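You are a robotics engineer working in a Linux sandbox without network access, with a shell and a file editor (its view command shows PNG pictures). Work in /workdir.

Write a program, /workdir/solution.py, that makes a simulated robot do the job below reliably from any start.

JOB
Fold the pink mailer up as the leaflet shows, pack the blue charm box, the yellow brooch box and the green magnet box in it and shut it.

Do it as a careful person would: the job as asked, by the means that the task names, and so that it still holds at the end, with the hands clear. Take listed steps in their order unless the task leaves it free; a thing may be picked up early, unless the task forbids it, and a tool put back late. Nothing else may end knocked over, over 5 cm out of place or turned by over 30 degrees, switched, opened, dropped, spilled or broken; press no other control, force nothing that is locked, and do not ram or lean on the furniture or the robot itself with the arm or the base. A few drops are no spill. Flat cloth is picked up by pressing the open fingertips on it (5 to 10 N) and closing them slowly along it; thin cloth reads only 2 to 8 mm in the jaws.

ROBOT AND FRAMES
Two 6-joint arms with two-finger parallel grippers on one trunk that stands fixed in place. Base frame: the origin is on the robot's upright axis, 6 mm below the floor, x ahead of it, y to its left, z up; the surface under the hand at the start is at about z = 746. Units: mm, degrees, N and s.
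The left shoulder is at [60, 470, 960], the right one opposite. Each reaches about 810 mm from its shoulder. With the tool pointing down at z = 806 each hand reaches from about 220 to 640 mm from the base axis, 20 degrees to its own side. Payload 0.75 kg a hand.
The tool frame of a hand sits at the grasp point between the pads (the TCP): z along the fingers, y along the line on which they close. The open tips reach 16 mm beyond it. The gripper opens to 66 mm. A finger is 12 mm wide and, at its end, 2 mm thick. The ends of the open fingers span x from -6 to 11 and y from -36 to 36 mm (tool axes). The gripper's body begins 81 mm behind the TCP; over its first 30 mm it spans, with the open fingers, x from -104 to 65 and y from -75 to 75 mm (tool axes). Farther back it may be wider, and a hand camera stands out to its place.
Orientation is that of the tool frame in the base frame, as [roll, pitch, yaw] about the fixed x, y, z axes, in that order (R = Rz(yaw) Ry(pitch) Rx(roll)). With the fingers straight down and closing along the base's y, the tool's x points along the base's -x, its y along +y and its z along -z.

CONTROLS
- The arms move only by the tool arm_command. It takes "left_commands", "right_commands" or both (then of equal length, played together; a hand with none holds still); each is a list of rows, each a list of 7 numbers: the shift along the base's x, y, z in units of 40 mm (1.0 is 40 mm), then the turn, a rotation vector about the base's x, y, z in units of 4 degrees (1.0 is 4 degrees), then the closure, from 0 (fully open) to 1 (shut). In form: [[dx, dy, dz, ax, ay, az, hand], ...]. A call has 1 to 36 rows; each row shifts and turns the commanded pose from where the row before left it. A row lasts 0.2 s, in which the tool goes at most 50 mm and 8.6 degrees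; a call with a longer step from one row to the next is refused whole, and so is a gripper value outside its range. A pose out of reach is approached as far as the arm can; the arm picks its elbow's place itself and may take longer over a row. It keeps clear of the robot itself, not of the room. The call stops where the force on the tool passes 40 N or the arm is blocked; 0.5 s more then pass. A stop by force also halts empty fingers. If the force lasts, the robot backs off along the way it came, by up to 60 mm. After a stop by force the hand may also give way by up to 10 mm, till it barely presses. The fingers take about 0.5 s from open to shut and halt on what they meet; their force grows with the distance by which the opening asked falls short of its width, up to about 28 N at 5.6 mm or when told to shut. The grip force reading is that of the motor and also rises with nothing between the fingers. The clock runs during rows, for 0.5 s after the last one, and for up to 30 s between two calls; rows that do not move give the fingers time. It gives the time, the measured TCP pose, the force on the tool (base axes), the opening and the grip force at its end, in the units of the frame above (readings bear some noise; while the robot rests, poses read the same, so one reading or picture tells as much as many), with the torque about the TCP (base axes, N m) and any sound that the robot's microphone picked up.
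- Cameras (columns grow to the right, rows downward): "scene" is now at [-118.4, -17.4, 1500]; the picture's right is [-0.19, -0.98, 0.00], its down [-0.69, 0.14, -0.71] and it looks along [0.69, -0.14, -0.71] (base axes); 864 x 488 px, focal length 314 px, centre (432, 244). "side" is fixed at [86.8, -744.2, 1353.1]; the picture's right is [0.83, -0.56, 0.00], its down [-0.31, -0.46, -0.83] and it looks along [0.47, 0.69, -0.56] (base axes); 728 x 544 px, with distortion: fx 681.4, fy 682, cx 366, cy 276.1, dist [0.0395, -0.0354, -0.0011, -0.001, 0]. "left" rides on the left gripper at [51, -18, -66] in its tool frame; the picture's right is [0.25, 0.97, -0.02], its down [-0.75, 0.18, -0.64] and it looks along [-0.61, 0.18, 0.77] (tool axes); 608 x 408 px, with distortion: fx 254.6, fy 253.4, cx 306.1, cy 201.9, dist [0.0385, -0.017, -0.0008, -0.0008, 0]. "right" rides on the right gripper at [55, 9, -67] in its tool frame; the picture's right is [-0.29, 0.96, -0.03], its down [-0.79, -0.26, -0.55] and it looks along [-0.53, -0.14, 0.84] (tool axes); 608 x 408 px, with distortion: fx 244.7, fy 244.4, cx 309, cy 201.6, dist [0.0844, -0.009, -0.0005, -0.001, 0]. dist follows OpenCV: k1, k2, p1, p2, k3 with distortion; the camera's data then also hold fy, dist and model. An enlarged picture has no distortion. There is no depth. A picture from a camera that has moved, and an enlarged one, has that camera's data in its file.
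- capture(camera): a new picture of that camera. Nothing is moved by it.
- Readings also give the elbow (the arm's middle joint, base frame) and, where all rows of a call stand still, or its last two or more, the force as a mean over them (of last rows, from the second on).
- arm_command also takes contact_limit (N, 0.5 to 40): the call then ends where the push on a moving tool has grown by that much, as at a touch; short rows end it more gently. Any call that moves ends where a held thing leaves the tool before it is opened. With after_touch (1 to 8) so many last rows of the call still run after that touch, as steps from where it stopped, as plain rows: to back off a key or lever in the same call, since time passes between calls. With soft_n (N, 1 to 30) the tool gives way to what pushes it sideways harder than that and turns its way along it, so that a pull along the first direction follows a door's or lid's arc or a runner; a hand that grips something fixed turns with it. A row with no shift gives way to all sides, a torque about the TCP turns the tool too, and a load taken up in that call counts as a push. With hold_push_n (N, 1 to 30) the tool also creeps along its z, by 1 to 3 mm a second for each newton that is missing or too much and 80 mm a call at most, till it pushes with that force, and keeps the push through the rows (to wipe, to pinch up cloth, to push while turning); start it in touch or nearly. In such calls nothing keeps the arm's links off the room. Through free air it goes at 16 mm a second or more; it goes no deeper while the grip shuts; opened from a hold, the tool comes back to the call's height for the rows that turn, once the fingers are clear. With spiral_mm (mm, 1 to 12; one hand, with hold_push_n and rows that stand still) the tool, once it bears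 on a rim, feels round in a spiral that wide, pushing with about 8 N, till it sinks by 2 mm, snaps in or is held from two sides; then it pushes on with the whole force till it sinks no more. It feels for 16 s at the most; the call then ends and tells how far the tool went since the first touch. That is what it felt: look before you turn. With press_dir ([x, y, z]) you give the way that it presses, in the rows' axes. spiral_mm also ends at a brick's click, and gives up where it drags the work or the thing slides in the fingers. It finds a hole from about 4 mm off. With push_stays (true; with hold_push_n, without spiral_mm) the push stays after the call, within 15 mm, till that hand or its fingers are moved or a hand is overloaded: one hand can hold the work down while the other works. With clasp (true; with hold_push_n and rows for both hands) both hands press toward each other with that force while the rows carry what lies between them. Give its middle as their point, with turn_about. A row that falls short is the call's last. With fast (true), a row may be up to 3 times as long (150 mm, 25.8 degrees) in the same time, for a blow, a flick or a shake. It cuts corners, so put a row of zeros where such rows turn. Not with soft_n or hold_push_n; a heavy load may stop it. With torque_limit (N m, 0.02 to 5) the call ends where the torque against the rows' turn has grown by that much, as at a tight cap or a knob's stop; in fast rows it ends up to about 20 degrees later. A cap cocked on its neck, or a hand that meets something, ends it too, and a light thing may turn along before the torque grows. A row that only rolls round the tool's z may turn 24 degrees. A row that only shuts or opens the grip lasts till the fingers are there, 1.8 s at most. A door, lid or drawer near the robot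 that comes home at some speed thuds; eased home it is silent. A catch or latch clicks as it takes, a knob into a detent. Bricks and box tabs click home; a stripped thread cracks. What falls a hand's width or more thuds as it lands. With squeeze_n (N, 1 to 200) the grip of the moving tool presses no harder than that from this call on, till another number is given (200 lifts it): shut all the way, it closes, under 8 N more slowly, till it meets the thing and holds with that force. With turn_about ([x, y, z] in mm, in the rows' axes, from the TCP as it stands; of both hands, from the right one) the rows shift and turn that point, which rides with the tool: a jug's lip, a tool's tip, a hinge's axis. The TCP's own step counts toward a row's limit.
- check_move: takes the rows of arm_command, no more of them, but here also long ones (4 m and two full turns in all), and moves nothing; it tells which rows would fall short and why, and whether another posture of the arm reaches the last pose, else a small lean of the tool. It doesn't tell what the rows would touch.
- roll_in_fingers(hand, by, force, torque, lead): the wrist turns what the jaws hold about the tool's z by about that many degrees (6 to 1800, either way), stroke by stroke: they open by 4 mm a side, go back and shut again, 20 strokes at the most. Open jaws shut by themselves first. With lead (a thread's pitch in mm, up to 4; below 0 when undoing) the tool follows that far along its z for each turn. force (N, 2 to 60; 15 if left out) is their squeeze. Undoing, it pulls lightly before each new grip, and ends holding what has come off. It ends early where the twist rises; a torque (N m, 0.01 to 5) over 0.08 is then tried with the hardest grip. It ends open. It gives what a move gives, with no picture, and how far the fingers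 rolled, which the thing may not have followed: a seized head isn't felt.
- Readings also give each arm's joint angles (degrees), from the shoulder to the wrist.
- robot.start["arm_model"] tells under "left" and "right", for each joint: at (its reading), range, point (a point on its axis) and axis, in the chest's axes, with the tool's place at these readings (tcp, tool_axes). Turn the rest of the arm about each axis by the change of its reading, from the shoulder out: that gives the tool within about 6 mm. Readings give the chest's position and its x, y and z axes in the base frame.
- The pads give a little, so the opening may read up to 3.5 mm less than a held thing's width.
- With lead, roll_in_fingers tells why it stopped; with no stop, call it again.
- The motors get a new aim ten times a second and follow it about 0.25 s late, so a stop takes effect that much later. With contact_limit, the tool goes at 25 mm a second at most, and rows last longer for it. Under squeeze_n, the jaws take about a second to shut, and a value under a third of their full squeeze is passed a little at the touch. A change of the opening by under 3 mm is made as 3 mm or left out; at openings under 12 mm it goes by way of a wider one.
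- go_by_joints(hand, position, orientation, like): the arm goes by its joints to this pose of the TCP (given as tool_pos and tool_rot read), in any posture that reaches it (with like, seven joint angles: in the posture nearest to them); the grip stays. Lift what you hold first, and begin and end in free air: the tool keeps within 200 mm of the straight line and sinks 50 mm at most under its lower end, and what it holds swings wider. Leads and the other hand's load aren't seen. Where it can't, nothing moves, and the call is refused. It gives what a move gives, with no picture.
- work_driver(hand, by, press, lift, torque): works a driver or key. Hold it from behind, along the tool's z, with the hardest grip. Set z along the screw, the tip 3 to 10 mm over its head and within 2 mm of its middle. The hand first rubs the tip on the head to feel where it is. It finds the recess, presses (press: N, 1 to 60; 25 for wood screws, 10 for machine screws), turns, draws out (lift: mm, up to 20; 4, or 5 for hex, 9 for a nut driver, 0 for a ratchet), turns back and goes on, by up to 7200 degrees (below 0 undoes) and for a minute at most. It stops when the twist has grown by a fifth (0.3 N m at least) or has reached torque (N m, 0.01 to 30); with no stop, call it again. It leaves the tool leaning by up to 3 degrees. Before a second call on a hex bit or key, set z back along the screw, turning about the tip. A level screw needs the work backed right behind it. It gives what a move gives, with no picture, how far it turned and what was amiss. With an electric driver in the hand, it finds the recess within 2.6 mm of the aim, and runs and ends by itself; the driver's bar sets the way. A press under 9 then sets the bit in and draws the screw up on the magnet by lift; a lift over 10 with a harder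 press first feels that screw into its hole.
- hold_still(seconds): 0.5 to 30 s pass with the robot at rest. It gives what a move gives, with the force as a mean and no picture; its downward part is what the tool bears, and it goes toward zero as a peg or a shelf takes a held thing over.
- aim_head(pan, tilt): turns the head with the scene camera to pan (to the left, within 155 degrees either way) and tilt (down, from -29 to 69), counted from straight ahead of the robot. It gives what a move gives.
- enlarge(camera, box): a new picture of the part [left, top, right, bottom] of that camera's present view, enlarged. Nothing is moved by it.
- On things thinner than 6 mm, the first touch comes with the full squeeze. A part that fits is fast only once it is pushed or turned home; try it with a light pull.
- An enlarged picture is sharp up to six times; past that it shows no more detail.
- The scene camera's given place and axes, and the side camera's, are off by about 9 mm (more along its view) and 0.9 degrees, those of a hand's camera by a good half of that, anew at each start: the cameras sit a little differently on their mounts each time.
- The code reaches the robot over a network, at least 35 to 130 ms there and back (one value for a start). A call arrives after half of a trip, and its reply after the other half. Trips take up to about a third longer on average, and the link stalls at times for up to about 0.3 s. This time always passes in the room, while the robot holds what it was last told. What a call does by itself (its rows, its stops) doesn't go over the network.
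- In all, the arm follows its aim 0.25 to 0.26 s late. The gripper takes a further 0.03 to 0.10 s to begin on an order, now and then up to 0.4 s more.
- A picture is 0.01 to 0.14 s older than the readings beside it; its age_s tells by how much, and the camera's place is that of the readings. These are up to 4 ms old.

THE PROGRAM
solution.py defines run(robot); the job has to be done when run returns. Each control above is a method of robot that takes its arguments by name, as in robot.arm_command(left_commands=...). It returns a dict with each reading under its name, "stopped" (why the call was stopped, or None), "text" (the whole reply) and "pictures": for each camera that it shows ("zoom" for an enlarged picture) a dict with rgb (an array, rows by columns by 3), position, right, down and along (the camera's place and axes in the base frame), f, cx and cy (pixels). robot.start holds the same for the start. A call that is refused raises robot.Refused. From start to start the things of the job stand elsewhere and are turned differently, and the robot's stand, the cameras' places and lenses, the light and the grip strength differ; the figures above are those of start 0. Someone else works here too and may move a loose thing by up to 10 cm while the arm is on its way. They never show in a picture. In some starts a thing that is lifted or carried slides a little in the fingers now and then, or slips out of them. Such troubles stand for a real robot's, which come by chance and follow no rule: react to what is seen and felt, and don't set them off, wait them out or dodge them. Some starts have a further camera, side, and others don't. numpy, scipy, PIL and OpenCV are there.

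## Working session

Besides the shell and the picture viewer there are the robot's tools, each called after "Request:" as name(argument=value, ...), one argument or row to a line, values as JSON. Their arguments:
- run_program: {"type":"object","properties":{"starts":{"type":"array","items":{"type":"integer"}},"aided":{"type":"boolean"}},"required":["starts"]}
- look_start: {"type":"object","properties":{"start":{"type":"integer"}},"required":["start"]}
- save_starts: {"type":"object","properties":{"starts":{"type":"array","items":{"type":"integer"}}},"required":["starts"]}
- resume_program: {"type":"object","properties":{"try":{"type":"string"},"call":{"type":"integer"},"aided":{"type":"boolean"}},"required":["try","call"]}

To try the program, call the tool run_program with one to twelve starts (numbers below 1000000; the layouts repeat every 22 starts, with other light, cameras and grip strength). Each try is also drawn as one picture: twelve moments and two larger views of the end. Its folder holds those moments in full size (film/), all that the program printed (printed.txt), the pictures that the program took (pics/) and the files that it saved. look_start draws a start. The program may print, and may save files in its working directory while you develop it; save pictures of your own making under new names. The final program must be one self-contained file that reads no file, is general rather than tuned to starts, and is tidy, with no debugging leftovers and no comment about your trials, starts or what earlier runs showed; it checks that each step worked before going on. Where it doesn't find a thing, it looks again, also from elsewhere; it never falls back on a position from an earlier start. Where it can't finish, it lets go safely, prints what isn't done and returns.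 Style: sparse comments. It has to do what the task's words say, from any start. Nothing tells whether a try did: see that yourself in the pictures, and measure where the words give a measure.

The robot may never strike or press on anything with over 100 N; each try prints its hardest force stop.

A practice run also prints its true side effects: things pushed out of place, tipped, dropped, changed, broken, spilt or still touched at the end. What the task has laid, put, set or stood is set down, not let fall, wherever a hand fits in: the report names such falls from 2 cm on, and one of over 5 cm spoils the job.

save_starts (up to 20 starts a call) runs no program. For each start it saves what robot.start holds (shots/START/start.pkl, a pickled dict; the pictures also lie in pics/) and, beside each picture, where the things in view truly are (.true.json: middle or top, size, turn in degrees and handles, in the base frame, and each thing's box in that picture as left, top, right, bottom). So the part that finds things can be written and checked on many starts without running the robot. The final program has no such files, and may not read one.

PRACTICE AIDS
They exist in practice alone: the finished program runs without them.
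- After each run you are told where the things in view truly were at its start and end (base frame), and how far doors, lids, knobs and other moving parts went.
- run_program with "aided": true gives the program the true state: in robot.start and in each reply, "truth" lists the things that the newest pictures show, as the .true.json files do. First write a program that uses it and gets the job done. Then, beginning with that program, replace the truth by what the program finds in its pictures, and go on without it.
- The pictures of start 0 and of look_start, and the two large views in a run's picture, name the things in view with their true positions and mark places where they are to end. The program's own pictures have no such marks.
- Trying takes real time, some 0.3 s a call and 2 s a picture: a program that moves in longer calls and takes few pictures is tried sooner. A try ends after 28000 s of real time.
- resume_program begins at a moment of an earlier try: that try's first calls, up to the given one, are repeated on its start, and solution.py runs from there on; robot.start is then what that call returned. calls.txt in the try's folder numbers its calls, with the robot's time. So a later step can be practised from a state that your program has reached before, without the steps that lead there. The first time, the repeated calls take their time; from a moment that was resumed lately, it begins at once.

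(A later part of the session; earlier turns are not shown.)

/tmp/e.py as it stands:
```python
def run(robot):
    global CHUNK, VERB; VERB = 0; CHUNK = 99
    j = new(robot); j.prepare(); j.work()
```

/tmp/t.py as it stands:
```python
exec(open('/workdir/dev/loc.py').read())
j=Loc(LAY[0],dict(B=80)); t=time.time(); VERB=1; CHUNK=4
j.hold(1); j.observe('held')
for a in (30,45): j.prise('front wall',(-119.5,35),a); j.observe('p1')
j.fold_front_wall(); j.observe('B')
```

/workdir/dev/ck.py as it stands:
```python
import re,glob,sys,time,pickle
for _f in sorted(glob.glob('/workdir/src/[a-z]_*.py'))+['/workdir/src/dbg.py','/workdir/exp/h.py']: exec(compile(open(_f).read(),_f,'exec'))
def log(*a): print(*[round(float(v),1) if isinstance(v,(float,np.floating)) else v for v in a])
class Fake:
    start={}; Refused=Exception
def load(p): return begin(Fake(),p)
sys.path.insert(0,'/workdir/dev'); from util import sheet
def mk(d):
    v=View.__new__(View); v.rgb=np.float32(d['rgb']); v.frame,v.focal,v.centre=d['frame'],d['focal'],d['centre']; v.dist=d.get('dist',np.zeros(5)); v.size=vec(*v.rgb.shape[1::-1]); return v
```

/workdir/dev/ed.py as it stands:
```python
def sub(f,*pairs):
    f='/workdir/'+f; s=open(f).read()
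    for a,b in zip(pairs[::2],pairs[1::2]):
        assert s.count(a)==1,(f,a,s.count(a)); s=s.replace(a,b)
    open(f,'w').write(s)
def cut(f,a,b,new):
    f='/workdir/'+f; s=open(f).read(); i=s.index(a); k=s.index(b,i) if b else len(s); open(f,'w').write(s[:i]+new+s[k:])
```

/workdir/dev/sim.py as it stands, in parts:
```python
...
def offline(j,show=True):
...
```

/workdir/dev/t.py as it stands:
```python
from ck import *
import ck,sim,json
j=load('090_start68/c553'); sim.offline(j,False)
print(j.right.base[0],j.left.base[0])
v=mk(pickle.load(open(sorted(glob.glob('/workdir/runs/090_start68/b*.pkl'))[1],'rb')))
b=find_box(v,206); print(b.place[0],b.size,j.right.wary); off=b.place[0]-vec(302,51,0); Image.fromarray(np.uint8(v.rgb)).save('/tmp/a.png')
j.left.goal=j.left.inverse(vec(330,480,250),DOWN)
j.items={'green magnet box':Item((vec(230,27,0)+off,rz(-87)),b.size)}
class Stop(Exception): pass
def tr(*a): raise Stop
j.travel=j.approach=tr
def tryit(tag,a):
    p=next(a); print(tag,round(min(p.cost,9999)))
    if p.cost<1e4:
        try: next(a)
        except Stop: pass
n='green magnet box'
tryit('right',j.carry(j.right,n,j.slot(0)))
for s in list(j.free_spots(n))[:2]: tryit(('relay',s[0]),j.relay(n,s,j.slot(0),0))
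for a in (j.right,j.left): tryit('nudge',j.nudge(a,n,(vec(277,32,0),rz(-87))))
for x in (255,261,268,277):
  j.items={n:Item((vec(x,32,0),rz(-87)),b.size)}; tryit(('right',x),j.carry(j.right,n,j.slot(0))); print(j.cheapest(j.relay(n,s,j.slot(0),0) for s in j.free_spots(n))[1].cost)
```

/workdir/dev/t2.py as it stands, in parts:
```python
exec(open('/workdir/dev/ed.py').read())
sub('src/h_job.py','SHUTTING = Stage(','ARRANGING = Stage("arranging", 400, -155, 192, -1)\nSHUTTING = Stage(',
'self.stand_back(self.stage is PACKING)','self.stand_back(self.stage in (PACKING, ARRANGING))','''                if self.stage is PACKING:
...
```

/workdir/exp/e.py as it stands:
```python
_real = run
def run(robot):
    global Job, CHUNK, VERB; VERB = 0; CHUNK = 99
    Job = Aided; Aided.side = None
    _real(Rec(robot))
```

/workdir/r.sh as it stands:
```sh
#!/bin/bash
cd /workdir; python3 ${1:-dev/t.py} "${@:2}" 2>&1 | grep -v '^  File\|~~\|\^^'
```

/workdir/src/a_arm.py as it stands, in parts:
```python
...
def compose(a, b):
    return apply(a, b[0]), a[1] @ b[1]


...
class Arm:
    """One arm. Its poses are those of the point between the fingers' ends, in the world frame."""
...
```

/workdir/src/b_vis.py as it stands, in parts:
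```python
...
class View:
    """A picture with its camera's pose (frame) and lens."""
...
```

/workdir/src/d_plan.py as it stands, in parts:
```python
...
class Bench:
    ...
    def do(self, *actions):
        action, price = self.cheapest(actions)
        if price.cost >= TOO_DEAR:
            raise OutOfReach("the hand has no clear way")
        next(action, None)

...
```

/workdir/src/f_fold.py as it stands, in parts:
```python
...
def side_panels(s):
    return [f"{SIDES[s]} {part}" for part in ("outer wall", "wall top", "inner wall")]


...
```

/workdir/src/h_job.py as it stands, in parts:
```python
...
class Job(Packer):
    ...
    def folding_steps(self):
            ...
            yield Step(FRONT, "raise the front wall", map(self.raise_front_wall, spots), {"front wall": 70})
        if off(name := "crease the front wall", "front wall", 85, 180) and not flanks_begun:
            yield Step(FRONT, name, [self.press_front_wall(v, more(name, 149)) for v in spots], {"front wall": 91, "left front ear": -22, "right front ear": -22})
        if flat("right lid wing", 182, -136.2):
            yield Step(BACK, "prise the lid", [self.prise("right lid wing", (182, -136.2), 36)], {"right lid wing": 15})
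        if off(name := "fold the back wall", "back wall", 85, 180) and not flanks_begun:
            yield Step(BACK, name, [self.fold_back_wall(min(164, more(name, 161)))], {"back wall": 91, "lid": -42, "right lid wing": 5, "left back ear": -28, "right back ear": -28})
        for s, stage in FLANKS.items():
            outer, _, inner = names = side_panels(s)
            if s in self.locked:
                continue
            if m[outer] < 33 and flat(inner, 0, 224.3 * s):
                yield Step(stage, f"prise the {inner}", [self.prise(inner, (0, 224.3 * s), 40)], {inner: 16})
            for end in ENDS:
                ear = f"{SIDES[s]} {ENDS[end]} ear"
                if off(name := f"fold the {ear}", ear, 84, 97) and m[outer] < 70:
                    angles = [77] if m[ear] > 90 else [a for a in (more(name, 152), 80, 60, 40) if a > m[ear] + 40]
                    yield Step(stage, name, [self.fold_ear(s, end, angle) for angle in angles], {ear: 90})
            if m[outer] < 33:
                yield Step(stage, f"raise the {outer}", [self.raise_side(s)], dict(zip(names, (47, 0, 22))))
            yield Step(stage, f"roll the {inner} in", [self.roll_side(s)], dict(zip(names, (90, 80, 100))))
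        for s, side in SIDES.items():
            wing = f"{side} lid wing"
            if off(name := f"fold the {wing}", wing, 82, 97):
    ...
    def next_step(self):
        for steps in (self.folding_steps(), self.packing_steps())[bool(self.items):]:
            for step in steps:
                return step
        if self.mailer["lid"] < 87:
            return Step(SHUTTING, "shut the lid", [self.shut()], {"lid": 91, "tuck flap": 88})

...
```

```bash
cd /workdir && d=$(ls -d runs/* | tail -1); echo $d; cut -c1-110 $d/log.txt | head -24; ./r.sh dev/job.py 1 090_start79 090_start68 | cut -c1-600
```

```text
runs/096_start70
   plan r 55@-103 51@-103 34@-103 10@-103 6@77 6@77 5@77 3@77
M0 [ -9.1 -13.3   0. ]
  c291 761s/69 (343,-200) y-13 B=87 lid=-50 tuck=-3 Lfe=-14 Lbe=-35 Lt=2 Li=-3 Lw=2 Rbe=97 Ro=53 Rt=45 Ri=58
   plan r 52@-103 43@-103 15@-103 6@77 6@77 6@77 5@77 3@77
13 [-124.1  102.8 -161.1   55.6] 58.9 [2 0 2] [52, 52, 54, 88, 87, 89, 88] [334.0, -213.0, 738.0] 0
14 [-105.8   90.2 -142.6   42.9] 58.9 [-6  0  5] [52, 52, 54, 88, 87, 89, 88] [334.0, -213.0, 738.0] 0
15 [-55.8  27.7 -96.1  32.3] 39.5 [-6 -7  2] [90, 71, 73, 88, 87, 90, 91] [334.0, -213.0, 738.0] 0
   ! 16 ['stopped in row 7 (right hand): the held thing left the tool; the commanded pose is now the measured 
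16 [-83.8  26.7 -95.7  27.3] 10.9 [-1 -2  0] [90, 69, 109, 88, 87, 90, 90] [334.0, -213.0, 738.0] 0
   stop [-2.6, 4.4, 3.4] [-1.0, -2.0, 0.3]
18 [-83.7  25.7 -95.6  26.2] 10.9 [ 6  4 -2] [90, 69, 109, 88, 87, 90, 90] [334.0, -213.0, 738.0] 0
19 [-85.1  25.6 -94.7  26.1] 8.6 [4 1 0] [90, 69, 111, 88, 87, 90, 90] [334.0, -213.0, 738.0] 0
   ! 20 ['heard: click, click']
20 [-85.1  24.4 -94.7  24.9] 8.6 [-2 -2 21] [90, 80, 100, 88, 87, 90, 90] [334.0, -213.0, 738.0] 0
21 [ -59.6   72.3 -113.9   75.4] 53.4 [ 0 -1 -6] [90, 80, 100, 88, 87, 90, 90] [334.0, -213.0, 738.0] 0
090_start79/c29 ok 19 s [lid's flaps 72 400,-215,-174]
090_start68/c30 ok 16 s 
```

```bash
cd /workdir && python3 - <<'P'
import sys; sys.path.insert(0,'dev')
from ed import *
sub('src/h_job.py','ear, 84, 97) and m[outer] < 70:','ear, 84, 97) and m[top] + m[inner] < 70:','outer, _, inner = names = side_panels(s)','outer, top, inner = names = side_panels(s)')
P
cat > dev/t.py <<'P'
from ck import *
import ck,sim,json
for path,pic in (('090_start81/c499','559_left'),):
    j=load(path); sim.offline(j,True); f='/workdir/runs/'+path.split('/')[0]+'/pics/'+pic
    def hv(arm):
        v=View(json.load(open(f+'.json'))|{'rgb':np.array(Image.open(f+'.png').convert('RGB'))}); v.frame=compose(arm.aim,arm.mount); return v
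    ck.hand_view=hv
    def grip(a,g): a.gap=a.width=max(g,43)
    Arm.grip=grip
    j.do(*j.next_step().actions)
P
./r.sh | cut -c1-90; ./b.sh exp/h.py exp/e.py
```

```text
   plan l 0@-180 0@-180 0@-180 0@-180 0@-180 0@-180
  move l 52 -> [478. 133.  63.] [40. 39. 78. -4. 62. 57.] margin 28 short 0 fing 0 [341. 5
   seen [ 2.42 -0.65  0.  ] [68.91 44.67 18.54] [67.41 43.7  18.14]
  move l 5 -> [481. 133.  35.] [40. 42. 78. -4. 59. 57.] margin 25 short 0 fing 0 [483. 13
  move l 3 -> [481. 133.  21.] [40. 43. 78. -4. 57. 57.] margin 24 short 0 fing 0 [485. 13
   felt 0.0
  move l 4 -> [481. 133.  30.] [40. 42. 78. -4. 58. 57.] margin 24 short 0 fing 0 [475. 16
  move l 4 -> [481. 133.  13.] [40. 44. 78. -4. 56. 57.] margin 23 short 0 fing 0 [475. 16
   width 43 43.7 [ 0. -0.  0.]
  move l 6 -> [481. 133.  53.] [40. 40. 77. -4. 61. 57.] margin 23 short 0 fing 0 [478. 15
  move l 18 -> [368.   0. 107.] [60. 42. 63. -4. 74. -4.] margin 25 short 0 fing 0 [478. 1
  move l 2 -> [368.   0. 107.] [60. 42. 63. -4. 74. -4.] margin 25 short 0 fing 0 [392.   
  move l 10 -> [368.   0.  36.] [60. 48. 67. -4. 64. -4.] margin 19 short 0 fing 0 [392.  
  move l 5 -> [368.  -0.  12.] [60. 50. 67. -4. 62. -4.] margin 17 short 16 fore 4 [378. -
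  move l 2 -> [368.   0.  12.] [60. 50. 67. -4. 62. -4.] margin 17 short 0 fing 0 [395.   
  move l 12 -> [368.   0.  97.] [60. 43. 63. -4. 72. -4.] margin 17 short 0 fing 0 [395.  
```

Request:
run_program(
  starts=[73,74,75,76,77,80,82,84,85,89,90,91],
)

```text
start 73: the program ran to its end; ended at 1431 s after 576 calls; force stops 1, the hardest at 40 N; side effects: none; picture: runs/097_start73/film.png
truly, at the start (base frame, mm): pink mailer middle [392.0, -240.0, 751.0], turned -118.0 degrees; blue charm box middle [404.0, 68.0, 763.0], turned 159.0 degrees; pink mailer inside top [396.0, -242.0, 753.0], turned -118.0 degrees; yellow brooch box middle [400.0, 159.0, 763.0], turned 41.0 degrees; green magnet box middle [397.0, 242.0, 763.0], turned 118.0 degrees; white order tray middle [400.0, 159.0, 756.0], turned -178.0 degrees; pink mailer left front ear middle [370.0, -98.0, 751.0], turned to -0.0 degrees (shut 90.0, open 0.0); pink mailer front wall middle [315.0, -199.0, 751.0], turned to 0.0 degrees (shut 90.0, open 0.0); pink mailer left inner wall middle [484.0, -69.0, 751.0], turned to 0.0 degrees (shut 90.0, open 0.0); pink mailer right front ear middle [262.0, -300.0, 751.0], turned to -0.0 degrees (shut 90.0, open 0.0); pink mailer left wall top middle [468.0, -99.0, 751.0], turned to 0.0 degrees (shut 90.0, open 0.0); pink mailer right outer wall middle [333.0, -350.0, 751.0], turned to -0.0 degrees (shut 90.0, open 0.0); pink mailer back wall middle [470.0, -282.0, 751.0], turned to -0.0 degrees (shut 90.0, open 0.0); pink mailer left outer wall middle [451.0, -130.0, 751.0], turned to -0.0 degrees (shut 90.0, open 0.0); pink mailer right wall top middle [317.0, -381.0, 751.0], turned to 0.0 degrees (shut 90.0, open 0.0);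 pink mailer right back ear middle [414.0, -382.0, 751.0], turned to 0.0 degrees (shut 90.0, open 0.0)
truly, at the end (base frame, mm): pink mailer middle [382.0, -144.0, 751.0], turned 104.0 degrees; blue charm box middle [392.0, -197.0, 762.0], turned -167.0 degrees; pink mailer inside top [378.0, -145.0, 753.0], turned 104.0 degrees; yellow brooch box middle [370.0, -94.0, 762.0], turned 14.0 degrees; green magnet box middle [378.0, -146.0, 762.0], turned 14.0 degrees; pink mailer left wall top middle [404.0, -232.0, 815.0], turned to 80.7 degrees (shut 90.0, open 0.0); pink mailer left back ear middle [374.0, -239.0, 781.0], turned to 89.5 degrees (shut 90.0, open 0.0); pink mailer left outer wall middle [405.0, -235.0, 783.0], turned to 89.6 degrees (shut 90.0, open 0.0); pink mailer left lid wing middle [401.0, -225.0, 789.0], turned to 89.1 degrees (shut 90.0, open 0.0); pink mailer left inner wall middle [403.0, -228.0, 784.0], turned to 98.6 degrees (shut 90.0, open 0.0); pink mailer left front ear middle [435.0, -224.0, 782.0], turned to 89.5 degrees (shut 90.0, open 0.0); teal t-shirt middle [504.0, -657.0, 772.0], its own corners (two of the hem, then the upper outer ends) [[451.0, -672.0, 753.0], [509.0, -651.0, 751.0], [527.0, -722.0, 751.0], [478.0, -536.0, 751.0]], the middle of its top edge [554.0, -628.0, 752.0], 22% lying open; pink mailer back wall middle [328.0, -158.0, 783.0], turned to 90.9 degrees (shut 90.0, open 0.0); pink mailer lid middle [381.0, -144.0, 812.0], turned to 91.4 degrees (shut 90.0, open 0.0); pink doll bodice middle [599.0, 329.0, 776.0], turned -98.0 degrees; round doll plinth middle [659.0, 438.0, 810.0], turned -98.0 degrees
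truly, parts that move: pink mailer left front ear turns from 90 (shut) to 0 (open) degrees: -0 at the start, -27.7 to 150.6 on the way, 89.5 at the end; pink mailer front wall turns from 90 (shut) to 0 (open) degrees: 0 at the start, -0.1 to 147.9 on the way, 89.4 at the end; pink mailer left inner wall turns from 90 (shut) to 0 (open) degrees: 0 at the start, 0 to 111.2 on the way, 98.6 at the end; pink mailer right front ear turns from 90 (shut) to 0 (open) degrees: -0 at the start, -27.7 to 151.5 on the way, 89.5 at the end; pink mailer left wall top turns from 90 (shut) to 0 (open) degrees: 0 at the start, -0.4 to 98.5 on the way, 80.7 at the end; pink mailer right outer wall turns from 90 (shut) to 0 (open) degrees: -0 at the start, -0 to 90.4 on the way, 89.6 at the end; pink mailer back wall turns from 90 (shut) to 0 (open) degrees: -0 at the start, -0.3 to 95.1 on the way, 90.9 at the end; pink mailer left outer wall turns from 90 (shut) to 0 (open) degrees: -0 at the start, -2.6 to 90.4 on the way, 89.6 at the end
Setback: the right arm was stopped in row 5 (right hand): the force on the tool passed its limit at 40 N (the readings are from after the stop); the commanded pose is now the measured one
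The mailer is folded, packed and shut.

start 74: the program ran to its end; ended at 1465 s after 565 calls; force stops 1, the hardest at 40 N; side effects: none; picture: runs/097_start74/film.png
truly, at the start (base frame, mm): pink mailer middle [382.0, -274.0, 749.0], turned -105.0 degrees; blue charm box middle [364.0, 36.0, 761.0], turned 144.0 degrees; pink mailer inside top [386.0, -275.0, 750.0], turned -105.0 degrees; yellow brooch box middle [371.0, 110.0, 761.0], turned -3.0 degrees; green magnet box middle [364.0, 187.0, 761.0], turned -46.0 degrees; pink mailer back wall middle [467.0, -297.0, 749.0], turned to -0.0 degrees (shut 90.0, open 0.0); pink mailer right back ear middle [435.0, -407.0, 749.0], turned to 0.0 degrees (shut 90.0, open 0.0); pink mailer lid middle [550.0, -320.0, 749.0], turned to -0.0 degrees (shut 90.0, open 0.0); pink mailer left back ear middle [496.0, -186.0, 749.0], turned to 0.0 degrees (shut 90.0, open 0.0); pink mailer right outer wall middle [349.0, -394.0, 749.0], turned to -0.0 degrees (shut 90.0, open 0.0); pink mailer right lid wing middle [523.0, -421.0, 749.0], turned to 0.0 degrees (shut 90.0, open 0.0); pink mailer left outer wall middle [415.0, -153.0, 749.0], turned to -0.0 degrees (shut 90.0, open 0.0); pink mailer front wall middle [297.0, -251.0, 749.0], turned to 0.0 degrees (shut 90.0, open 0.0); pink mailer left lid wing middle [578.0, -218.0, 749.0], turned to 0.0 degrees (shut 90.0, open 0.0); pink mailer right wall top middle [340.0, -428.0, 749.0], turned to 0.0 degrees (shut 90.0, open 0.0); pink mailer left wall top middle [424.0, -119.0, 749.0], turned to 0.0 degrees (shut 90.0, open 0.0)
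truly, at the end (base frame, mm): pink mailer middle [403.0, -205.0, 749.0], turned 90.0 degrees; blue charm box middle [400.0, -255.0, 760.0], turned 178.0 degrees; pink mailer inside top [399.0, -205.0, 750.0], turned 90.0 degrees; yellow brooch box middle [401.0, -156.0, 760.0], turned -2.0 degrees; green magnet box middle [398.0, -205.0, 760.0], turned 180.0 degrees; pink mailer left wall top middle [402.0, -295.0, 812.0], turned to 79.8 degrees (shut 90.0, open 0.0); pink mailer left back ear middle [371.0, -295.0, 779.0], turned to 89.5 degrees (shut 90.0, open 0.0); pink mailer left outer wall middle [402.0, -298.0, 781.0], turned to 89.6 degrees (shut 90.0, open 0.0); pink mailer left lid wing middle [401.0, -287.0, 786.0], turned to 89.1 degrees (shut 90.0, open 0.0); pink mailer left inner wall middle [402.0, -291.0, 782.0], turned to 99.5 degrees (shut 90.0, open 0.0); pink mailer left front ear middle [434.0, -295.0, 779.0], turned to 89.5 degrees (shut 90.0, open 0.0); pink mailer lid middle [402.0, -205.0, 810.0], turned to 91.5 degrees (shut 90.0, open 0.0); pink mailer back wall middle [347.0, -205.0, 780.0], turned to 90.9 degrees (shut 90.0, open 0.0); round doll plinth middle [589.0, 377.0, 806.0], turned -93.0 degrees; pink doll bodice middle [541.0, 266.0, 772.0], turned -93.0 degrees; pink mailer tuck flap middle [456.0, -205.0, 779.0], turned to 88.1 degrees (shut 90.0, open 0.0)
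truly, parts that move: pink mailer back wall turns from 90 (shut) to 0 (open) degrees: -0 at the start, -0.3 to 91.7 on the way, 90.9 at the end; pink mailer right back ear turns from 90 (shut) to 0 (open) degrees: 0 at the start, -61.6 to 155.5 on the way, 89.5 at the end; pink mailer lid turns from 90 (shut) to 0 (open) degrees: -0 at the start, -95.7 to 91.5 on the way, 91.5 at the end; pink mailer left back ear turns from 90 (shut) to 0 (open) degrees: 0 at the start, -66 to 153.2 on the way, 89.5 at the end; pink mailer right outer wall turns from 90 (shut) to 0 (open) degrees: -0 at the start, -0.2 to 90.4 on the way, 89.6 at the end; pink mailer right lid wing turns from 90 (shut) to 0 (open) degrees: 0 at the start, -7.3 to 150 on the way, 89 at the end; pink mailer left outer wall turns from 90 (shut) to 0 (open) degrees: -0 at the start, -10.5 to 90.3 on the way, 89.6 at the end; pink mailer front wall turns from 90 (shut) to 0 (open) degrees: 0 at the start, 0 to 149.2 on the way, 89.4 at the end
Setback: the right arm was stopped in row 7 (right hand): the force on the tool passed its limit at 40 N (the readings are from after the stop); the commanded pose is now the measured one
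The mailer is folded, packed and shut.

start 75: the program ran to its end; ended at 978 s after 372 calls; force stops 0; side effects: mailer left side is still touched; mailer left inner is still touched; mailer right roll is still touched; picture: runs/097_start75/film.png
truly, at the start (base frame, mm): pink mailer middle [449.0, -196.0, 747.0], turned -124.0 degrees; blue charm box middle [423.0, 126.0, 759.0], turned -150.0 degrees; pink mailer inside top [453.0, -198.0, 749.0], turned -124.0 degrees; yellow brooch box middle [387.0, 268.0, 759.0], turned -67.0 degrees; green magnet box middle [423.0, 197.0, 759.0], turned 13.0 degrees; white order tray middle [409.0, 194.0, 752.0], turned -154.0 degrees; pink mailer front wall middle [377.0, -147.0, 747.0], turned to 0.0 degrees (shut 90.0, open 0.0); pink mailer right front ear middle [313.0, -243.0, 747.0], turned to -0.0 degrees (shut 90.0, open 0.0); apple doll arm middle [559.0, 314.0, 768.0], turned -89.0 degrees; pink mailer right outer wall middle [380.0, -300.0, 747.0], turned to -0.0 degrees (shut 90.0, open 0.0); pink mailer left front ear middle [441.0, -52.0, 747.0], turned to -0.0 degrees (shut 90.0, open 0.0); pink mailer right wall top middle [360.0, -329.0, 747.0], turned to 0.0 degrees (shut 90.0, open 0.0); red hat flower middle [635.0, 266.0, 763.0], turned -89.0 degrees; pink mailer right inner wall middle [341.0, -357.0, 747.0], turned to 0.0 degrees (shut 90.0, open 0.0); pink mailer left outer wall middle [519.0, -92.0, 747.0], turned to -0.0 degrees (shut 90.0, open 0.0); pink doll bodice middle [570.0, 391.0, 772.0], turned -89.0 degrees
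truly, at the end (base frame, mm): pink mailer middle [412.0, -145.0, 747.0], turned 104.0 degrees; blue charm box middle [423.0, 126.0, 759.0], turned -150.0 degrees; pink mailer inside top [409.0, -146.0, 749.0], turned 104.0 degrees; yellow brooch box middle [387.0, 268.0, 759.0], turned -67.0 degrees; green magnet box middle [423.0, 197.0, 759.0], turned 13.0 degrees; pink mailer left inner wall middle [432.0, -223.0, 781.0], turned to 85.9 degrees (shut 90.0, open 0.0); pink mailer left wall top middle [434.0, -233.0, 811.0], turned to 81.1 degrees (shut 90.0, open 0.0); pink mailer left outer wall middle [435.0, -236.0, 779.0], turned to 89.8 degrees (shut 90.0, open 0.0); pink mailer right wall top middle [391.0, -59.0, 810.0], turned to 94.5 degrees (shut 90.0, open 0.0); pink mailer left front ear middle [464.0, -225.0, 777.0], turned to 89.5 degrees (shut 90.0, open 0.0); pink mailer left back ear middle [404.0, -240.0, 777.0], turned to 89.5 degrees (shut 90.0, open 0.0); pink mailer right front ear middle [420.0, -51.0, 777.0], turned to 89.7 degrees (shut 90.0, open 0.0); pink mailer right inner wall middle [391.0, -62.0, 779.0], turned to 85.1 degrees (shut 90.0, open 0.0); pink mailer right outer wall middle [390.0, -55.0, 779.0], turned to 90.1 degrees (shut 90.0, open 0.0); pink mailer right back ear middle [361.0, -66.0, 777.0], turned to 89.7 degrees (shut 90.0, open 0.0); pink mailer front wall middle [467.0, -132.0, 779.0], turned to 91.2 degrees (shut 90.0, open 0.0)
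truly, parts that move: pink mailer front wall turns from 90 (shut) to 0 (open) degrees: 0 at the start, 0 to 147.7 on the way, 91.2 at the end; pink mailer right front ear turns from 90 (shut) to 0 (open) degrees: -0 at the start, -26.8 to 151.5 on the way, 89.7 at the end; pink mailer right outer wall turns from 90 (shut) to 0 (open) degrees: -0 at the start, -0.1 to 90.4 on the way, 90.1 at the end; pink mailer left front ear turns from 90 (shut) to 0 (open) degrees: -0 at the start, -26.8 to 151.4 on the way, 89.5 at the end; pink mailer right wall top turns from 90 (shut) to 0 (open) degrees: 0 at the start, -0.5 to 98.9 on the way, 94.5 at the end; pink mailer right inner wall turns from 90 (shut) to 0 (open) degrees: 0 at the start, -0.1 to 103.9 on the way, 85.1 at the end; pink mailer left outer wall turns from 90 (shut) to 0 (open) degrees: -0 at the start, -8 to 90.3 on the way, 89.8 at the end; pink mailer back wall turns from 90 (shut) to 0 (open) degrees: -0 at the start, -0.2 to 92 on the way, 91.1 at the end

start 76: the program ran to its end; ended at 1495 s after 584 calls; force stops 0; side effects: none; picture: runs/097_start76/film.png
truly, at the start (base frame, mm): pink mailer middle [334.0, -254.0, 745.0], turned -146.0 degrees; blue charm box middle [521.0, -2.0, 756.0], turned 43.0 degrees; pink mailer inside top [336.0, -257.0, 746.0], turned -146.0 degrees; yellow brooch box middle [446.0, 15.0, 756.0], turned -136.0 degrees; green magnet box middle [348.0, 4.0, 756.0], turned -22.0 degrees; white order tray middle [438.0, 14.0, 749.0], turned -98.0 degrees; pink mailer left front ear middle [381.0, -118.0, 745.0], turned to -0.0 degrees (shut 90.0, open 0.0); pink mailer front wall middle [285.0, -181.0, 745.0], turned to 0.0 degrees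 (shut 90.0, open 0.0); pink mailer back wall middle [383.0, -327.0, 745.0], turned to -0.0 degrees (shut 90.0, open 0.0); pink mailer left wall top middle [467.0, -164.0, 745.0], turned to 0.0 degrees (shut 90.0, open 0.0); pink mailer left outer wall middle [438.0, -184.0, 745.0], turned to -0.0 degrees (shut 90.0, open 0.0); pink mailer left inner wall middle [495.0, -145.0, 745.0], turned to 0.0 degrees (shut 90.0, open 0.0); pink mailer right outer wall middle [230.0, -323.0, 745.0], turned to -0.0 degrees (shut 90.0, open 0.0); pink mailer left back ear middle [478.0, -261.0, 745.0], turned to 0.0 degrees (shut 90.0, open 0.0); pink mailer right back ear middle [287.0, -390.0, 745.0], turned to 0.0 degrees (shut 90.0, open 0.0); pink mailer right wall top middle [201.0, -343.0, 745.0], turned to 0.0 degrees (shut 90.0, open 0.0)
truly, at the end (base frame, mm): pink mailer middle [393.0, -212.0, 745.0], turned 90.0 degrees; blue charm box middle [383.0, -212.0, 755.0], turned -180.0 degrees; pink mailer inside top [389.0, -212.0, 746.0], turned 90.0 degrees; yellow brooch box middle [384.0, -161.0, 755.0], turned 7.0 degrees; green magnet box middle [388.0, -265.0, 755.0], turned -1.0 degrees; pink mailer left wall top middle [393.0, -302.0, 808.0], turned to 79.9 degrees (shut 90.0, open 0.0); pink mailer left back ear middle [362.0, -301.0, 774.0], turned to 89.5 degrees (shut 90.0, open 0.0); pink mailer left outer wall middle [393.0, -305.0, 776.0], turned to 89.6 degrees (shut 90.0, open 0.0); pink mailer left lid wing middle [392.0, -294.0, 782.0], turned to 89.1 degrees (shut 90.0, open 0.0); pink mailer left inner wall middle [393.0, -298.0, 778.0], turned to 99.3 degrees (shut 90.0, open 0.0); pink mailer left front ear middle [425.0, -302.0, 775.0], turned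 to 89.5 degrees (shut 90.0, open 0.0); pink mailer lid middle [393.0, -212.0, 805.0], turned to 91.5 degrees (shut 90.0, open 0.0); pink mailer back wall middle [337.0, -211.0, 776.0], turned to 90.9 degrees (shut 90.0, open 0.0); teal t-shirt middle [452.0, -745.0, 765.0], its own corners (two of the hem, then the upper outer ends) [[397.0, -756.0, 746.0], [457.0, -741.0, 745.0], [469.0, -813.0, 744.0], [436.0, -623.0, 745.0]], the middle of its top edge [504.0, -722.0, 745.0], 22% lying open; pink mailer tuck flap middle [447.0, -212.0, 775.0], turned to 88.1 degrees (shut 90.0, open 0.0); pink mailer front wall middle [450.0, -212.0, 776.0], turned to 89.5 degrees (shut 90.0, open 0.0)
truly, parts that move: pink mailer left front ear turns from 90 (shut) to 0 (open) degrees: -0 at the start, -33.5 to 150.5 on the way, 89.5 at the end; pink mailer front wall turns from 90 (shut) to 0 (open) degrees: 0 at the start, 0 to 149.8 on the way, 89.5 at the end; pink mailer back wall turns from 90 (shut) to 0 (open) degrees: -0 at the start, -0.9 to 92 on the way, 90.9 at the end; pink mailer left wall top turns from 90 (shut) to 0 (open) degrees: 0 at the start, -0.4 to 97.9 on the way, 79.9 at the end; pink mailer left outer wall turns from 90 (shut) to 0 (open) degrees: -0 at the start, -12 to 90.3 on the way, 89.6 at the end; pink mailer left inner wall turns from 90 (shut) to 0 (open) degrees: 0 at the start, 0 to 110.5 on the way, 99.3 at the end; pink mailer right outer wall turns from 90 (shut) to 0 (open) degrees: -0 at the start, -0.2 to 90.4 on the way, 89.6 at the end; pink mailer left back ear turns from 90 (shut) to 0 (open) degrees: 0 at the start, -70.4 to 152.4 on the way, 89.5 at the end
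The mailer is folded, packed and shut.

start 77: the program ran to its end; ended at 658 s after 252 calls; force stops 0; side effects: mailer right side is still touched; mailer right inner is still touched; mailer left inner is still touched; picture: runs/097_start77/film.png
truly, at the start (base frame, mm): pink mailer middle [408.0, -236.0, 742.0], turned -84.0 degrees; blue charm box middle [378.0, 71.0, 753.0], turned 121.0 degrees; pink mailer inside top [412.0, -236.0, 743.0], turned -84.0 degrees; yellow brooch box middle [367.0, 228.0, 753.0], turned -158.0 degrees; green magnet box middle [357.0, 153.0, 753.0], turned -171.0 degrees; pink mailer left front ear middle [310.0, -131.0, 742.0], turned to -0.0 degrees (shut 90.0, open 0.0); pink mailer front wall middle [320.0, -245.0, 742.0], turned to 0.0 degrees (shut 90.0, open 0.0); pink mailer left outer wall middle [395.0, -112.0, 742.0], turned to -0.0 degrees (shut 90.0, open 0.0); pink mailer left wall top middle [391.0, -77.0, 742.0], turned to 0.0 degrees (shut 90.0, open 0.0); pink mailer left inner wall middle [388.0, -43.0, 742.0], turned to 0.0 degrees (shut 90.0, open 0.0); white order tray middle [373.0, 149.0, 746.0], turned 176.0 degrees; pink mailer left back ear middle [482.0, -113.0, 742.0], turned to 0.0 degrees (shut 90.0, open 0.0); pink mailer right front ear middle [333.0, -359.0, 742.0], turned to -0.0 degrees (shut 90.0, open 0.0); pink mailer back wall middle [495.0, -227.0, 742.0], turned to -0.0 degrees (shut 90.0, open 0.0); pink mailer right outer wall middle [420.0, -360.0, 742.0], turned to -0.0 degrees (shut 90.0, open 0.0); pink mailer right wall top middle [424.0, -395.0, 742.0], turned to 0.0 degrees (shut 90.0, open 0.0)
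truly, at the end (base frame, mm): pink mailer middle [373.0, -248.0, 742.0], turned -97.0 degrees; blue charm box middle [378.0, 71.0, 753.0], turned 121.0 degrees; pink mailer inside top [377.0, -248.0, 743.0], turned -97.0 degrees; yellow brooch box middle [367.0, 228.0, 753.0], turned -158.0 degrees; green magnet box middle [357.0, 153.0, 753.0], turned -171.0 degrees; pink mailer right inner wall middle [363.0, -327.0, 776.0], turned to 89.1 degrees (shut 90.0, open 0.0); pink mailer right outer wall middle [361.0, -340.0, 774.0], turned to 90.4 degrees (shut 90.0, open 0.0); pink mailer right wall top middle [361.0, -336.0, 806.0], turned to 78.4 degrees (shut 90.0, open 0.0); pink mailer left inner wall middle [398.0, -55.0, 742.0], turned to 0.4 degrees (shut 90.0, open 0.0); pink mailer right back ear middle [395.0, -341.0, 774.0], turned to 91.3 degrees (shut 90.0, open 0.0); pink mailer left wall top middle [394.0, -89.0, 742.0], turned to -0.4 degrees (shut 90.0, open 0.0); pink mailer right front ear middle [329.0, -332.0, 773.0], turned to 90.2 degrees (shut 90.0, open 0.0); pink mailer left outer wall middle [389.0, -124.0, 742.0], turned to 0.0 degrees (shut 90.0, open 0.0); pink mailer left front ear middle [326.0, -126.0, 772.0], turned to -11.0 degrees (shut 90.0, open 0.0); pink mailer back wall middle [431.0, -255.0, 774.0], turned to 85.5 degrees (shut 90.0, open 0.0); pink mailer front wall middle [316.0, -240.0, 773.0], turned to 87.7 degrees (shut 90.0, open 0.0)
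truly, parts that move: pink mailer left front ear turns from 90 (shut) to 0 (open) degrees: -0 at the start, -25.9 to -0 on the way, -11 at the end; pink mailer front wall turns from 90 (shut) to 0 (open) degrees: 0 at the start, 0 to 147.4 on the way, 87.7 at the end; pink mailer left outer wall turns from 90 (shut) to 0 (open) degrees: -0 at the start, -8.8 to 2.2 on the way, 0 at the end; pink mailer left wall top turns from 90 (shut) to 0 (open) degrees: 0 at the start, -0.4 to 2.3 on the way, -0.4 at the end; pink mailer left inner wall turns from 90 (shut) to 0 (open) degrees: 0 at the start, 0 to 4.2 on the way, 0.4 at the end; pink mailer left back ear turns from 90 (shut) to 0 (open) degrees: 0 at the start, -54.9 to 1.4 on the way, -28.5 at the end; pink mailer right front ear turns from 90 (shut) to 0 (open) degrees: -0 at the start, -25.9 to 151.7 on the way, 90.2 at the end; pink mailer back wall turns from 90 (shut) to 0 (open) degrees: -0 at the start, -0.2 to 91.8 on the way, 85.5 at the end

start 80: the program ran to its end; ended at 1831 s after 655 calls; force stops 2, the hardest at 40 N; side effects: none; picture: runs/097_start80/film.png
truly, at the start (base frame, mm): pink mailer middle [378.0, -296.0, 742.0], turned -74.0 degrees; blue charm box middle [304.0, 39.0, 754.0], turned 95.0 degrees; pink mailer inside top [382.0, -295.0, 744.0], turned -74.0 degrees; yellow brooch box middle [471.0, -40.0, 754.0], turned -19.0 degrees; green magnet box middle [392.0, 29.0, 754.0], turned 7.0 degrees; white order tray middle [390.0, 4.0, 747.0], turned -107.0 degrees; pink mailer front wall middle [294.0, -321.0, 742.0], turned to 0.0 degrees (shut 90.0, open 0.0); pink mailer right outer wall middle [413.0, -416.0, 742.0], turned to -0.0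 degrees (shut 90.0, open 0.0); pink mailer right front ear middle [327.0, -431.0, 742.0], turned to -0.0 degrees (shut 90.0, open 0.0); pink mailer back wall middle [463.0, -272.0, 742.0], turned to -0.0 degrees (shut 90.0, open 0.0); pink mailer left inner wall middle [324.0, -110.0, 742.0], turned to 0.0 degrees (shut 90.0, open 0.0); pink mailer right wall top middle [422.0, -450.0, 742.0], turned to 0.0 degrees (shut 90.0, open 0.0); pink mailer right back ear middle [493.0, -383.0, 742.0], turned to 0.0 degrees (shut 90.0, open 0.0); pink mailer left wall top middle [333.0, -143.0, 742.0], turned to 0.0 degrees (shut 90.0, open 0.0); pink mailer left outer wall middle [343.0, -176.0, 742.0], turned to -0.0 degrees (shut 90.0, open 0.0); pink mailer left front ear middle [263.0, -210.0, 742.0], turned to -0.0 degrees (shut 90.0, open 0.0)
truly, at the end (base frame, mm): pink mailer middle [410.0, -219.0, 742.0], turned 108.0 degrees; blue charm box middle [424.0, -268.0, 753.0], turned 18.0 degrees; pink mailer inside top [406.0, -220.0, 744.0], turned 108.0 degrees; yellow brooch box middle [389.0, -170.0, 753.0], turned -156.0 degrees; green magnet box middle [409.0, -218.0, 753.0], turned 19.0 degrees; pink mailer left lid wing middle [438.0, -296.0, 820.0], turned to 88.6 degrees (shut 90.0, open 0.0); pink mailer left wall top middle [437.0, -305.0, 806.0], turned to 80.1 degrees (shut 90.0, open 0.0); pink mailer left back ear middle [408.0, -314.0, 772.0], turned to 89.5 degrees (shut 90.0, open 0.0); pink mailer left outer wall middle [438.0, -308.0, 774.0], turned to 89.7 degrees (shut 90.0, open 0.0); pink mailer left inner wall middle [436.0, -301.0, 775.0], turned to 99.2 degrees (shut 90.0, open 0.0); pink mailer lid middle [399.0, -222.0, 838.0], turned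 to 52.1 degrees (shut 90.0, open 0.0); pink mailer left front ear middle [467.0, -295.0, 772.0], turned to 89.5 degrees (shut 90.0, open 0.0); pink mailer back wall middle [357.0, -236.0, 774.0], turned to 91.2 degrees (shut 90.0, open 0.0); pink mailer tuck flap middle [467.0, -200.0, 865.0], turned to 47.7 degrees (shut 90.0, open 0.0); round doll plinth middle [569.0, 368.0, 799.0], turned -90.0 degrees; white petticoat middle [600.0, 518.0, 757.0], turned -90.0 degrees
truly, parts that move: pink mailer front wall turns from 90 (shut) to 0 (open) degrees: 0 at the start, 0 to 148.5 on the way, 90.9 at the end; pink mailer right outer wall turns from 90 (shut) to 0 (open) degrees: -0 at the start, -0.2 to 90.4 on the way, 89.6 at the end; pink mailer right front ear turns from 90 (shut) to 0 (open) degrees: -0 at the start, -28 to 151 on the way, 89.5 at the end; pink mailer back wall turns from 90 (shut) to 0 (open) degrees: -0 at the start, -0.3 to 92.1 on the way, 91.2 at the end; pink mailer left inner wall turns from 90 (shut) to 0 (open) degrees: 0 at the start, 0 to 111.3 on the way, 99.2 at the end; pink mailer right wall top turns from 90 (shut) to 0 (open) degrees: 0 at the start, -0.1 to 97.7 on the way, 93.7 at the end; pink mailer right back ear turns from 90 (shut) to 0 (open) degrees: 0 at the start, -78.2 to 155 on the way, 89.5 at the end; pink mailer left wall top turns from 90 (shut) to 0 (open) degrees: 0 at the start, -0.3 to 97.6 on the way, 80.1 at the end
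Setback: the right arm was stopped in row 3 (right hand): the force on the tool passed its limit at 40 N (the readings are from after the stop); the commanded pose is now the measured one
Setback: the right arm was stopped in row 17 (right hand): the force on the tool passed its limit at 40 N (the readings are from after the stop); the commanded pose is now the measured one
Setback: could not shut the lid
Not done: could not shut the lid. The mailer is not shut.

start 82: the program ran to its end; ended at 1444 s after 548 calls; force stops 0; side effects: none; picture: runs/097_start82/film.png
truly, at the start (base frame, mm): pink mailer middle [368.0, -335.0, 744.0], turned -84.0 degrees; blue charm box middle [423.0, -22.0, 756.0], turned -24.0 degrees; pink mailer inside top [372.0, -334.0, 745.0], turned -84.0 degrees; yellow brooch box middle [522.0, -44.0, 756.0], turned -103.0 degrees; green magnet box middle [360.0, 38.0, 756.0], turned 50.0 degrees; pink mailer back wall middle [456.0, -325.0, 744.0], turned to -0.0 degrees (shut 90.0, open 0.0); pink mailer right back ear middle [467.0, -440.0, 744.0], turned to 0.0 degrees (shut 90.0, open 0.0); pink mailer right outer wall middle [382.0, -459.0, 744.0], turned to -0.0 degrees (shut 90.0, open 0.0); pink mailer front wall middle [281.0, -344.0, 744.0], turned to 0.0 degrees (shut 90.0, open 0.0); pink mailer left back ear middle [442.0, -211.0, 744.0], turned to 0.0 degrees (shut 90.0, open 0.0); pink mailer lid middle [542.0, -316.0, 744.0], turned to -0.0 degrees (shut 90.0, open 0.0); pink mailer left outer wall middle [355.0, -210.0, 744.0], turned to -0.0 degrees (shut 90.0, open 0.0); pink mailer right wall top middle [385.0, -494.0, 744.0], turned to 0.0 degrees (shut 90.0, open 0.0); pink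 mailer right front ear middle [294.0, -458.0, 744.0], turned to -0.0 degrees (shut 90.0, open 0.0); pink mailer right lid wing middle [553.0, -420.0, 744.0], turned to 0.0 degrees (shut 90.0, open 0.0); pink mailer left front ear middle [270.0, -230.0, 744.0], turned to -0.0 degrees (shut 90.0, open 0.0)
truly, at the end (base frame, mm): pink mailer middle [402.0, -160.0, 744.0], turned 136.0 degrees; blue charm box middle [437.0, -198.0, 755.0], turned 44.0 degrees; pink mailer inside top [399.0, -163.0, 745.0], turned 136.0 degrees; yellow brooch box middle [395.0, -167.0, 755.0], turned 45.0 degrees; green magnet box middle [361.0, -126.0, 755.0], turned 45.0 degrees; pink mailer left back ear middle [445.0, -245.0, 774.0], turned to 89.5 degrees (shut 90.0, open 0.0); pink mailer left wall top middle [467.0, -223.0, 808.0], turned to 80.2 degrees (shut 90.0, open 0.0); pink mailer back wall middle [363.0, -200.0, 776.0], turned to 90.8 degrees (shut 90.0, open 0.0); pink mailer left lid wing middle [460.0, -218.0, 781.0], turned to 89.1 degrees (shut 90.0, open 0.0); pink mailer left outer wall middle [469.0, -225.0, 776.0], turned to 89.6 degrees (shut 90.0, open 0.0); pink mailer left inner wall middle [464.0, -220.0, 777.0], turned to 99.0 degrees (shut 90.0, open 0.0); pink mailer lid middle [402.0, -160.0, 805.0], turned to 91.5 degrees (shut 90.0, open 0.0); pink mailer left front ear middle [489.0, -200.0, 774.0], turned to 89.5 degrees (shut 90.0, open 0.0); teal t-shirt middle [517.0, -769.0, 764.0], its own corners (two of the hem, then the upper outer ends) [[464.0, -785.0, 745.0], [522.0, -764.0, 744.0], [540.0, -835.0, 743.0], [491.0, -649.0, 744.0]], the middle of its top edge [567.0, -741.0, 744.0], 22% lying open; pink mailer right back ear middle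 [316.0, -119.0, 774.0], turned to 89.5 degrees (shut 90.0, open 0.0); pink mailer right wall top middle [338.0, -97.0, 807.0], turned to 94.7 degrees (shut 90.0, open 0.0)
truly, parts that move: pink mailer back wall turns from 90 (shut) to 0 (open) degrees: -0 at the start, -0.9 to 91.5 on the way, 90.8 at the end; pink mailer right back ear turns from 90 (shut) to 0 (open) degrees: 0 at the start, -76.3 to 155 on the way, 89.5 at the end; pink mailer right outer wall turns from 90 (shut) to 0 (open) degrees: -0 at the start, -0.2 to 90.4 on the way, 89.6 at the end; pink mailer front wall turns from 90 (shut) to 0 (open) degrees: 0 at the start, 0 to 148.6 on the way, 89.6 at the end; pink mailer left back ear turns from 90 (shut) to 0 (open) degrees: 0 at the start, -51.7 to 154 on the way, 89.5 at the end; pink mailer lid turns from 90 (shut) to 0 (open) degrees: -0 at the start, -74.5 to 91.5 on the way, 91.5 at the end; pink mailer left outer wall turns from 90 (shut) to 0 (open) degrees: -0 at the start, -8.6 to 90.3 on the way, 89.6 at the end; pink mailer right wall top turns from 90 (shut) to 0 (open) degrees: 0 at the start, -0.3 to 98.6 on the way, 94.7 at the end
The mailer is folded, packed and shut.

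start 84: the program ran to its end; ended at 793 s after 304 calls; force stops 2, the hardest at 52 N; side effects: mailer right side is still touched; mailer right inner is still touched; mailer left inner is still touched; picture: runs/097_start84/film.png
truly, at the start (base frame, mm): pink mailer middle [384.0, -320.0, 732.0], turned -117.0 degrees; blue charm box middle [340.0, 68.0, 744.0], turned -77.0 degrees; pink mailer inside top [387.0, -321.0, 734.0], turned -117.0 degrees; yellow brooch box middle [398.0, 66.0, 744.0], turned 100.0 degrees; green magnet box middle [471.0, 61.0, 744.0], turned 107.0 degrees; pink mailer front wall middle [305.0, -280.0, 732.0], turned to 0.0 degrees (shut 90.0, open 0.0); pink mailer right front ear middle [255.0, -384.0, 732.0], turned to -0.0 degrees (shut 90.0, open 0.0); pink mailer right outer wall middle [328.0, -431.0, 732.0], turned to -0.0 degrees (shut 90.0, open 0.0); pink mailer left front ear middle [358.0, -178.0, 732.0], turned to -0.0 degrees (shut 90.0, open 0.0); pink mailer back wall middle [463.0, -359.0, 732.0], turned to -0.0 degrees (shut 90.0, open 0.0); pink mailer left outer wall middle [440.0, -208.0, 732.0], turned to -0.0 degrees (shut 90.0, open 0.0); pink mailer right wall top middle [312.0, -462.0, 732.0], turned to 0.0 degrees (shut 90.0, open 0.0); white order tray middle [409.0, 61.0, 737.0], turned -96.0 degrees; pink mailer right back ear middle [410.0, -461.0, 732.0], turned to 0.0 degrees (shut 90.0, open 0.0); pink mailer left wall top middle [455.0, -177.0, 732.0], turned to 0.0 degrees (shut 90.0, open 0.0); pink mailer right inner wall middle [297.0, -493.0, 732.0], turned to 0.0 degrees (shut 90.0, open 0.0)
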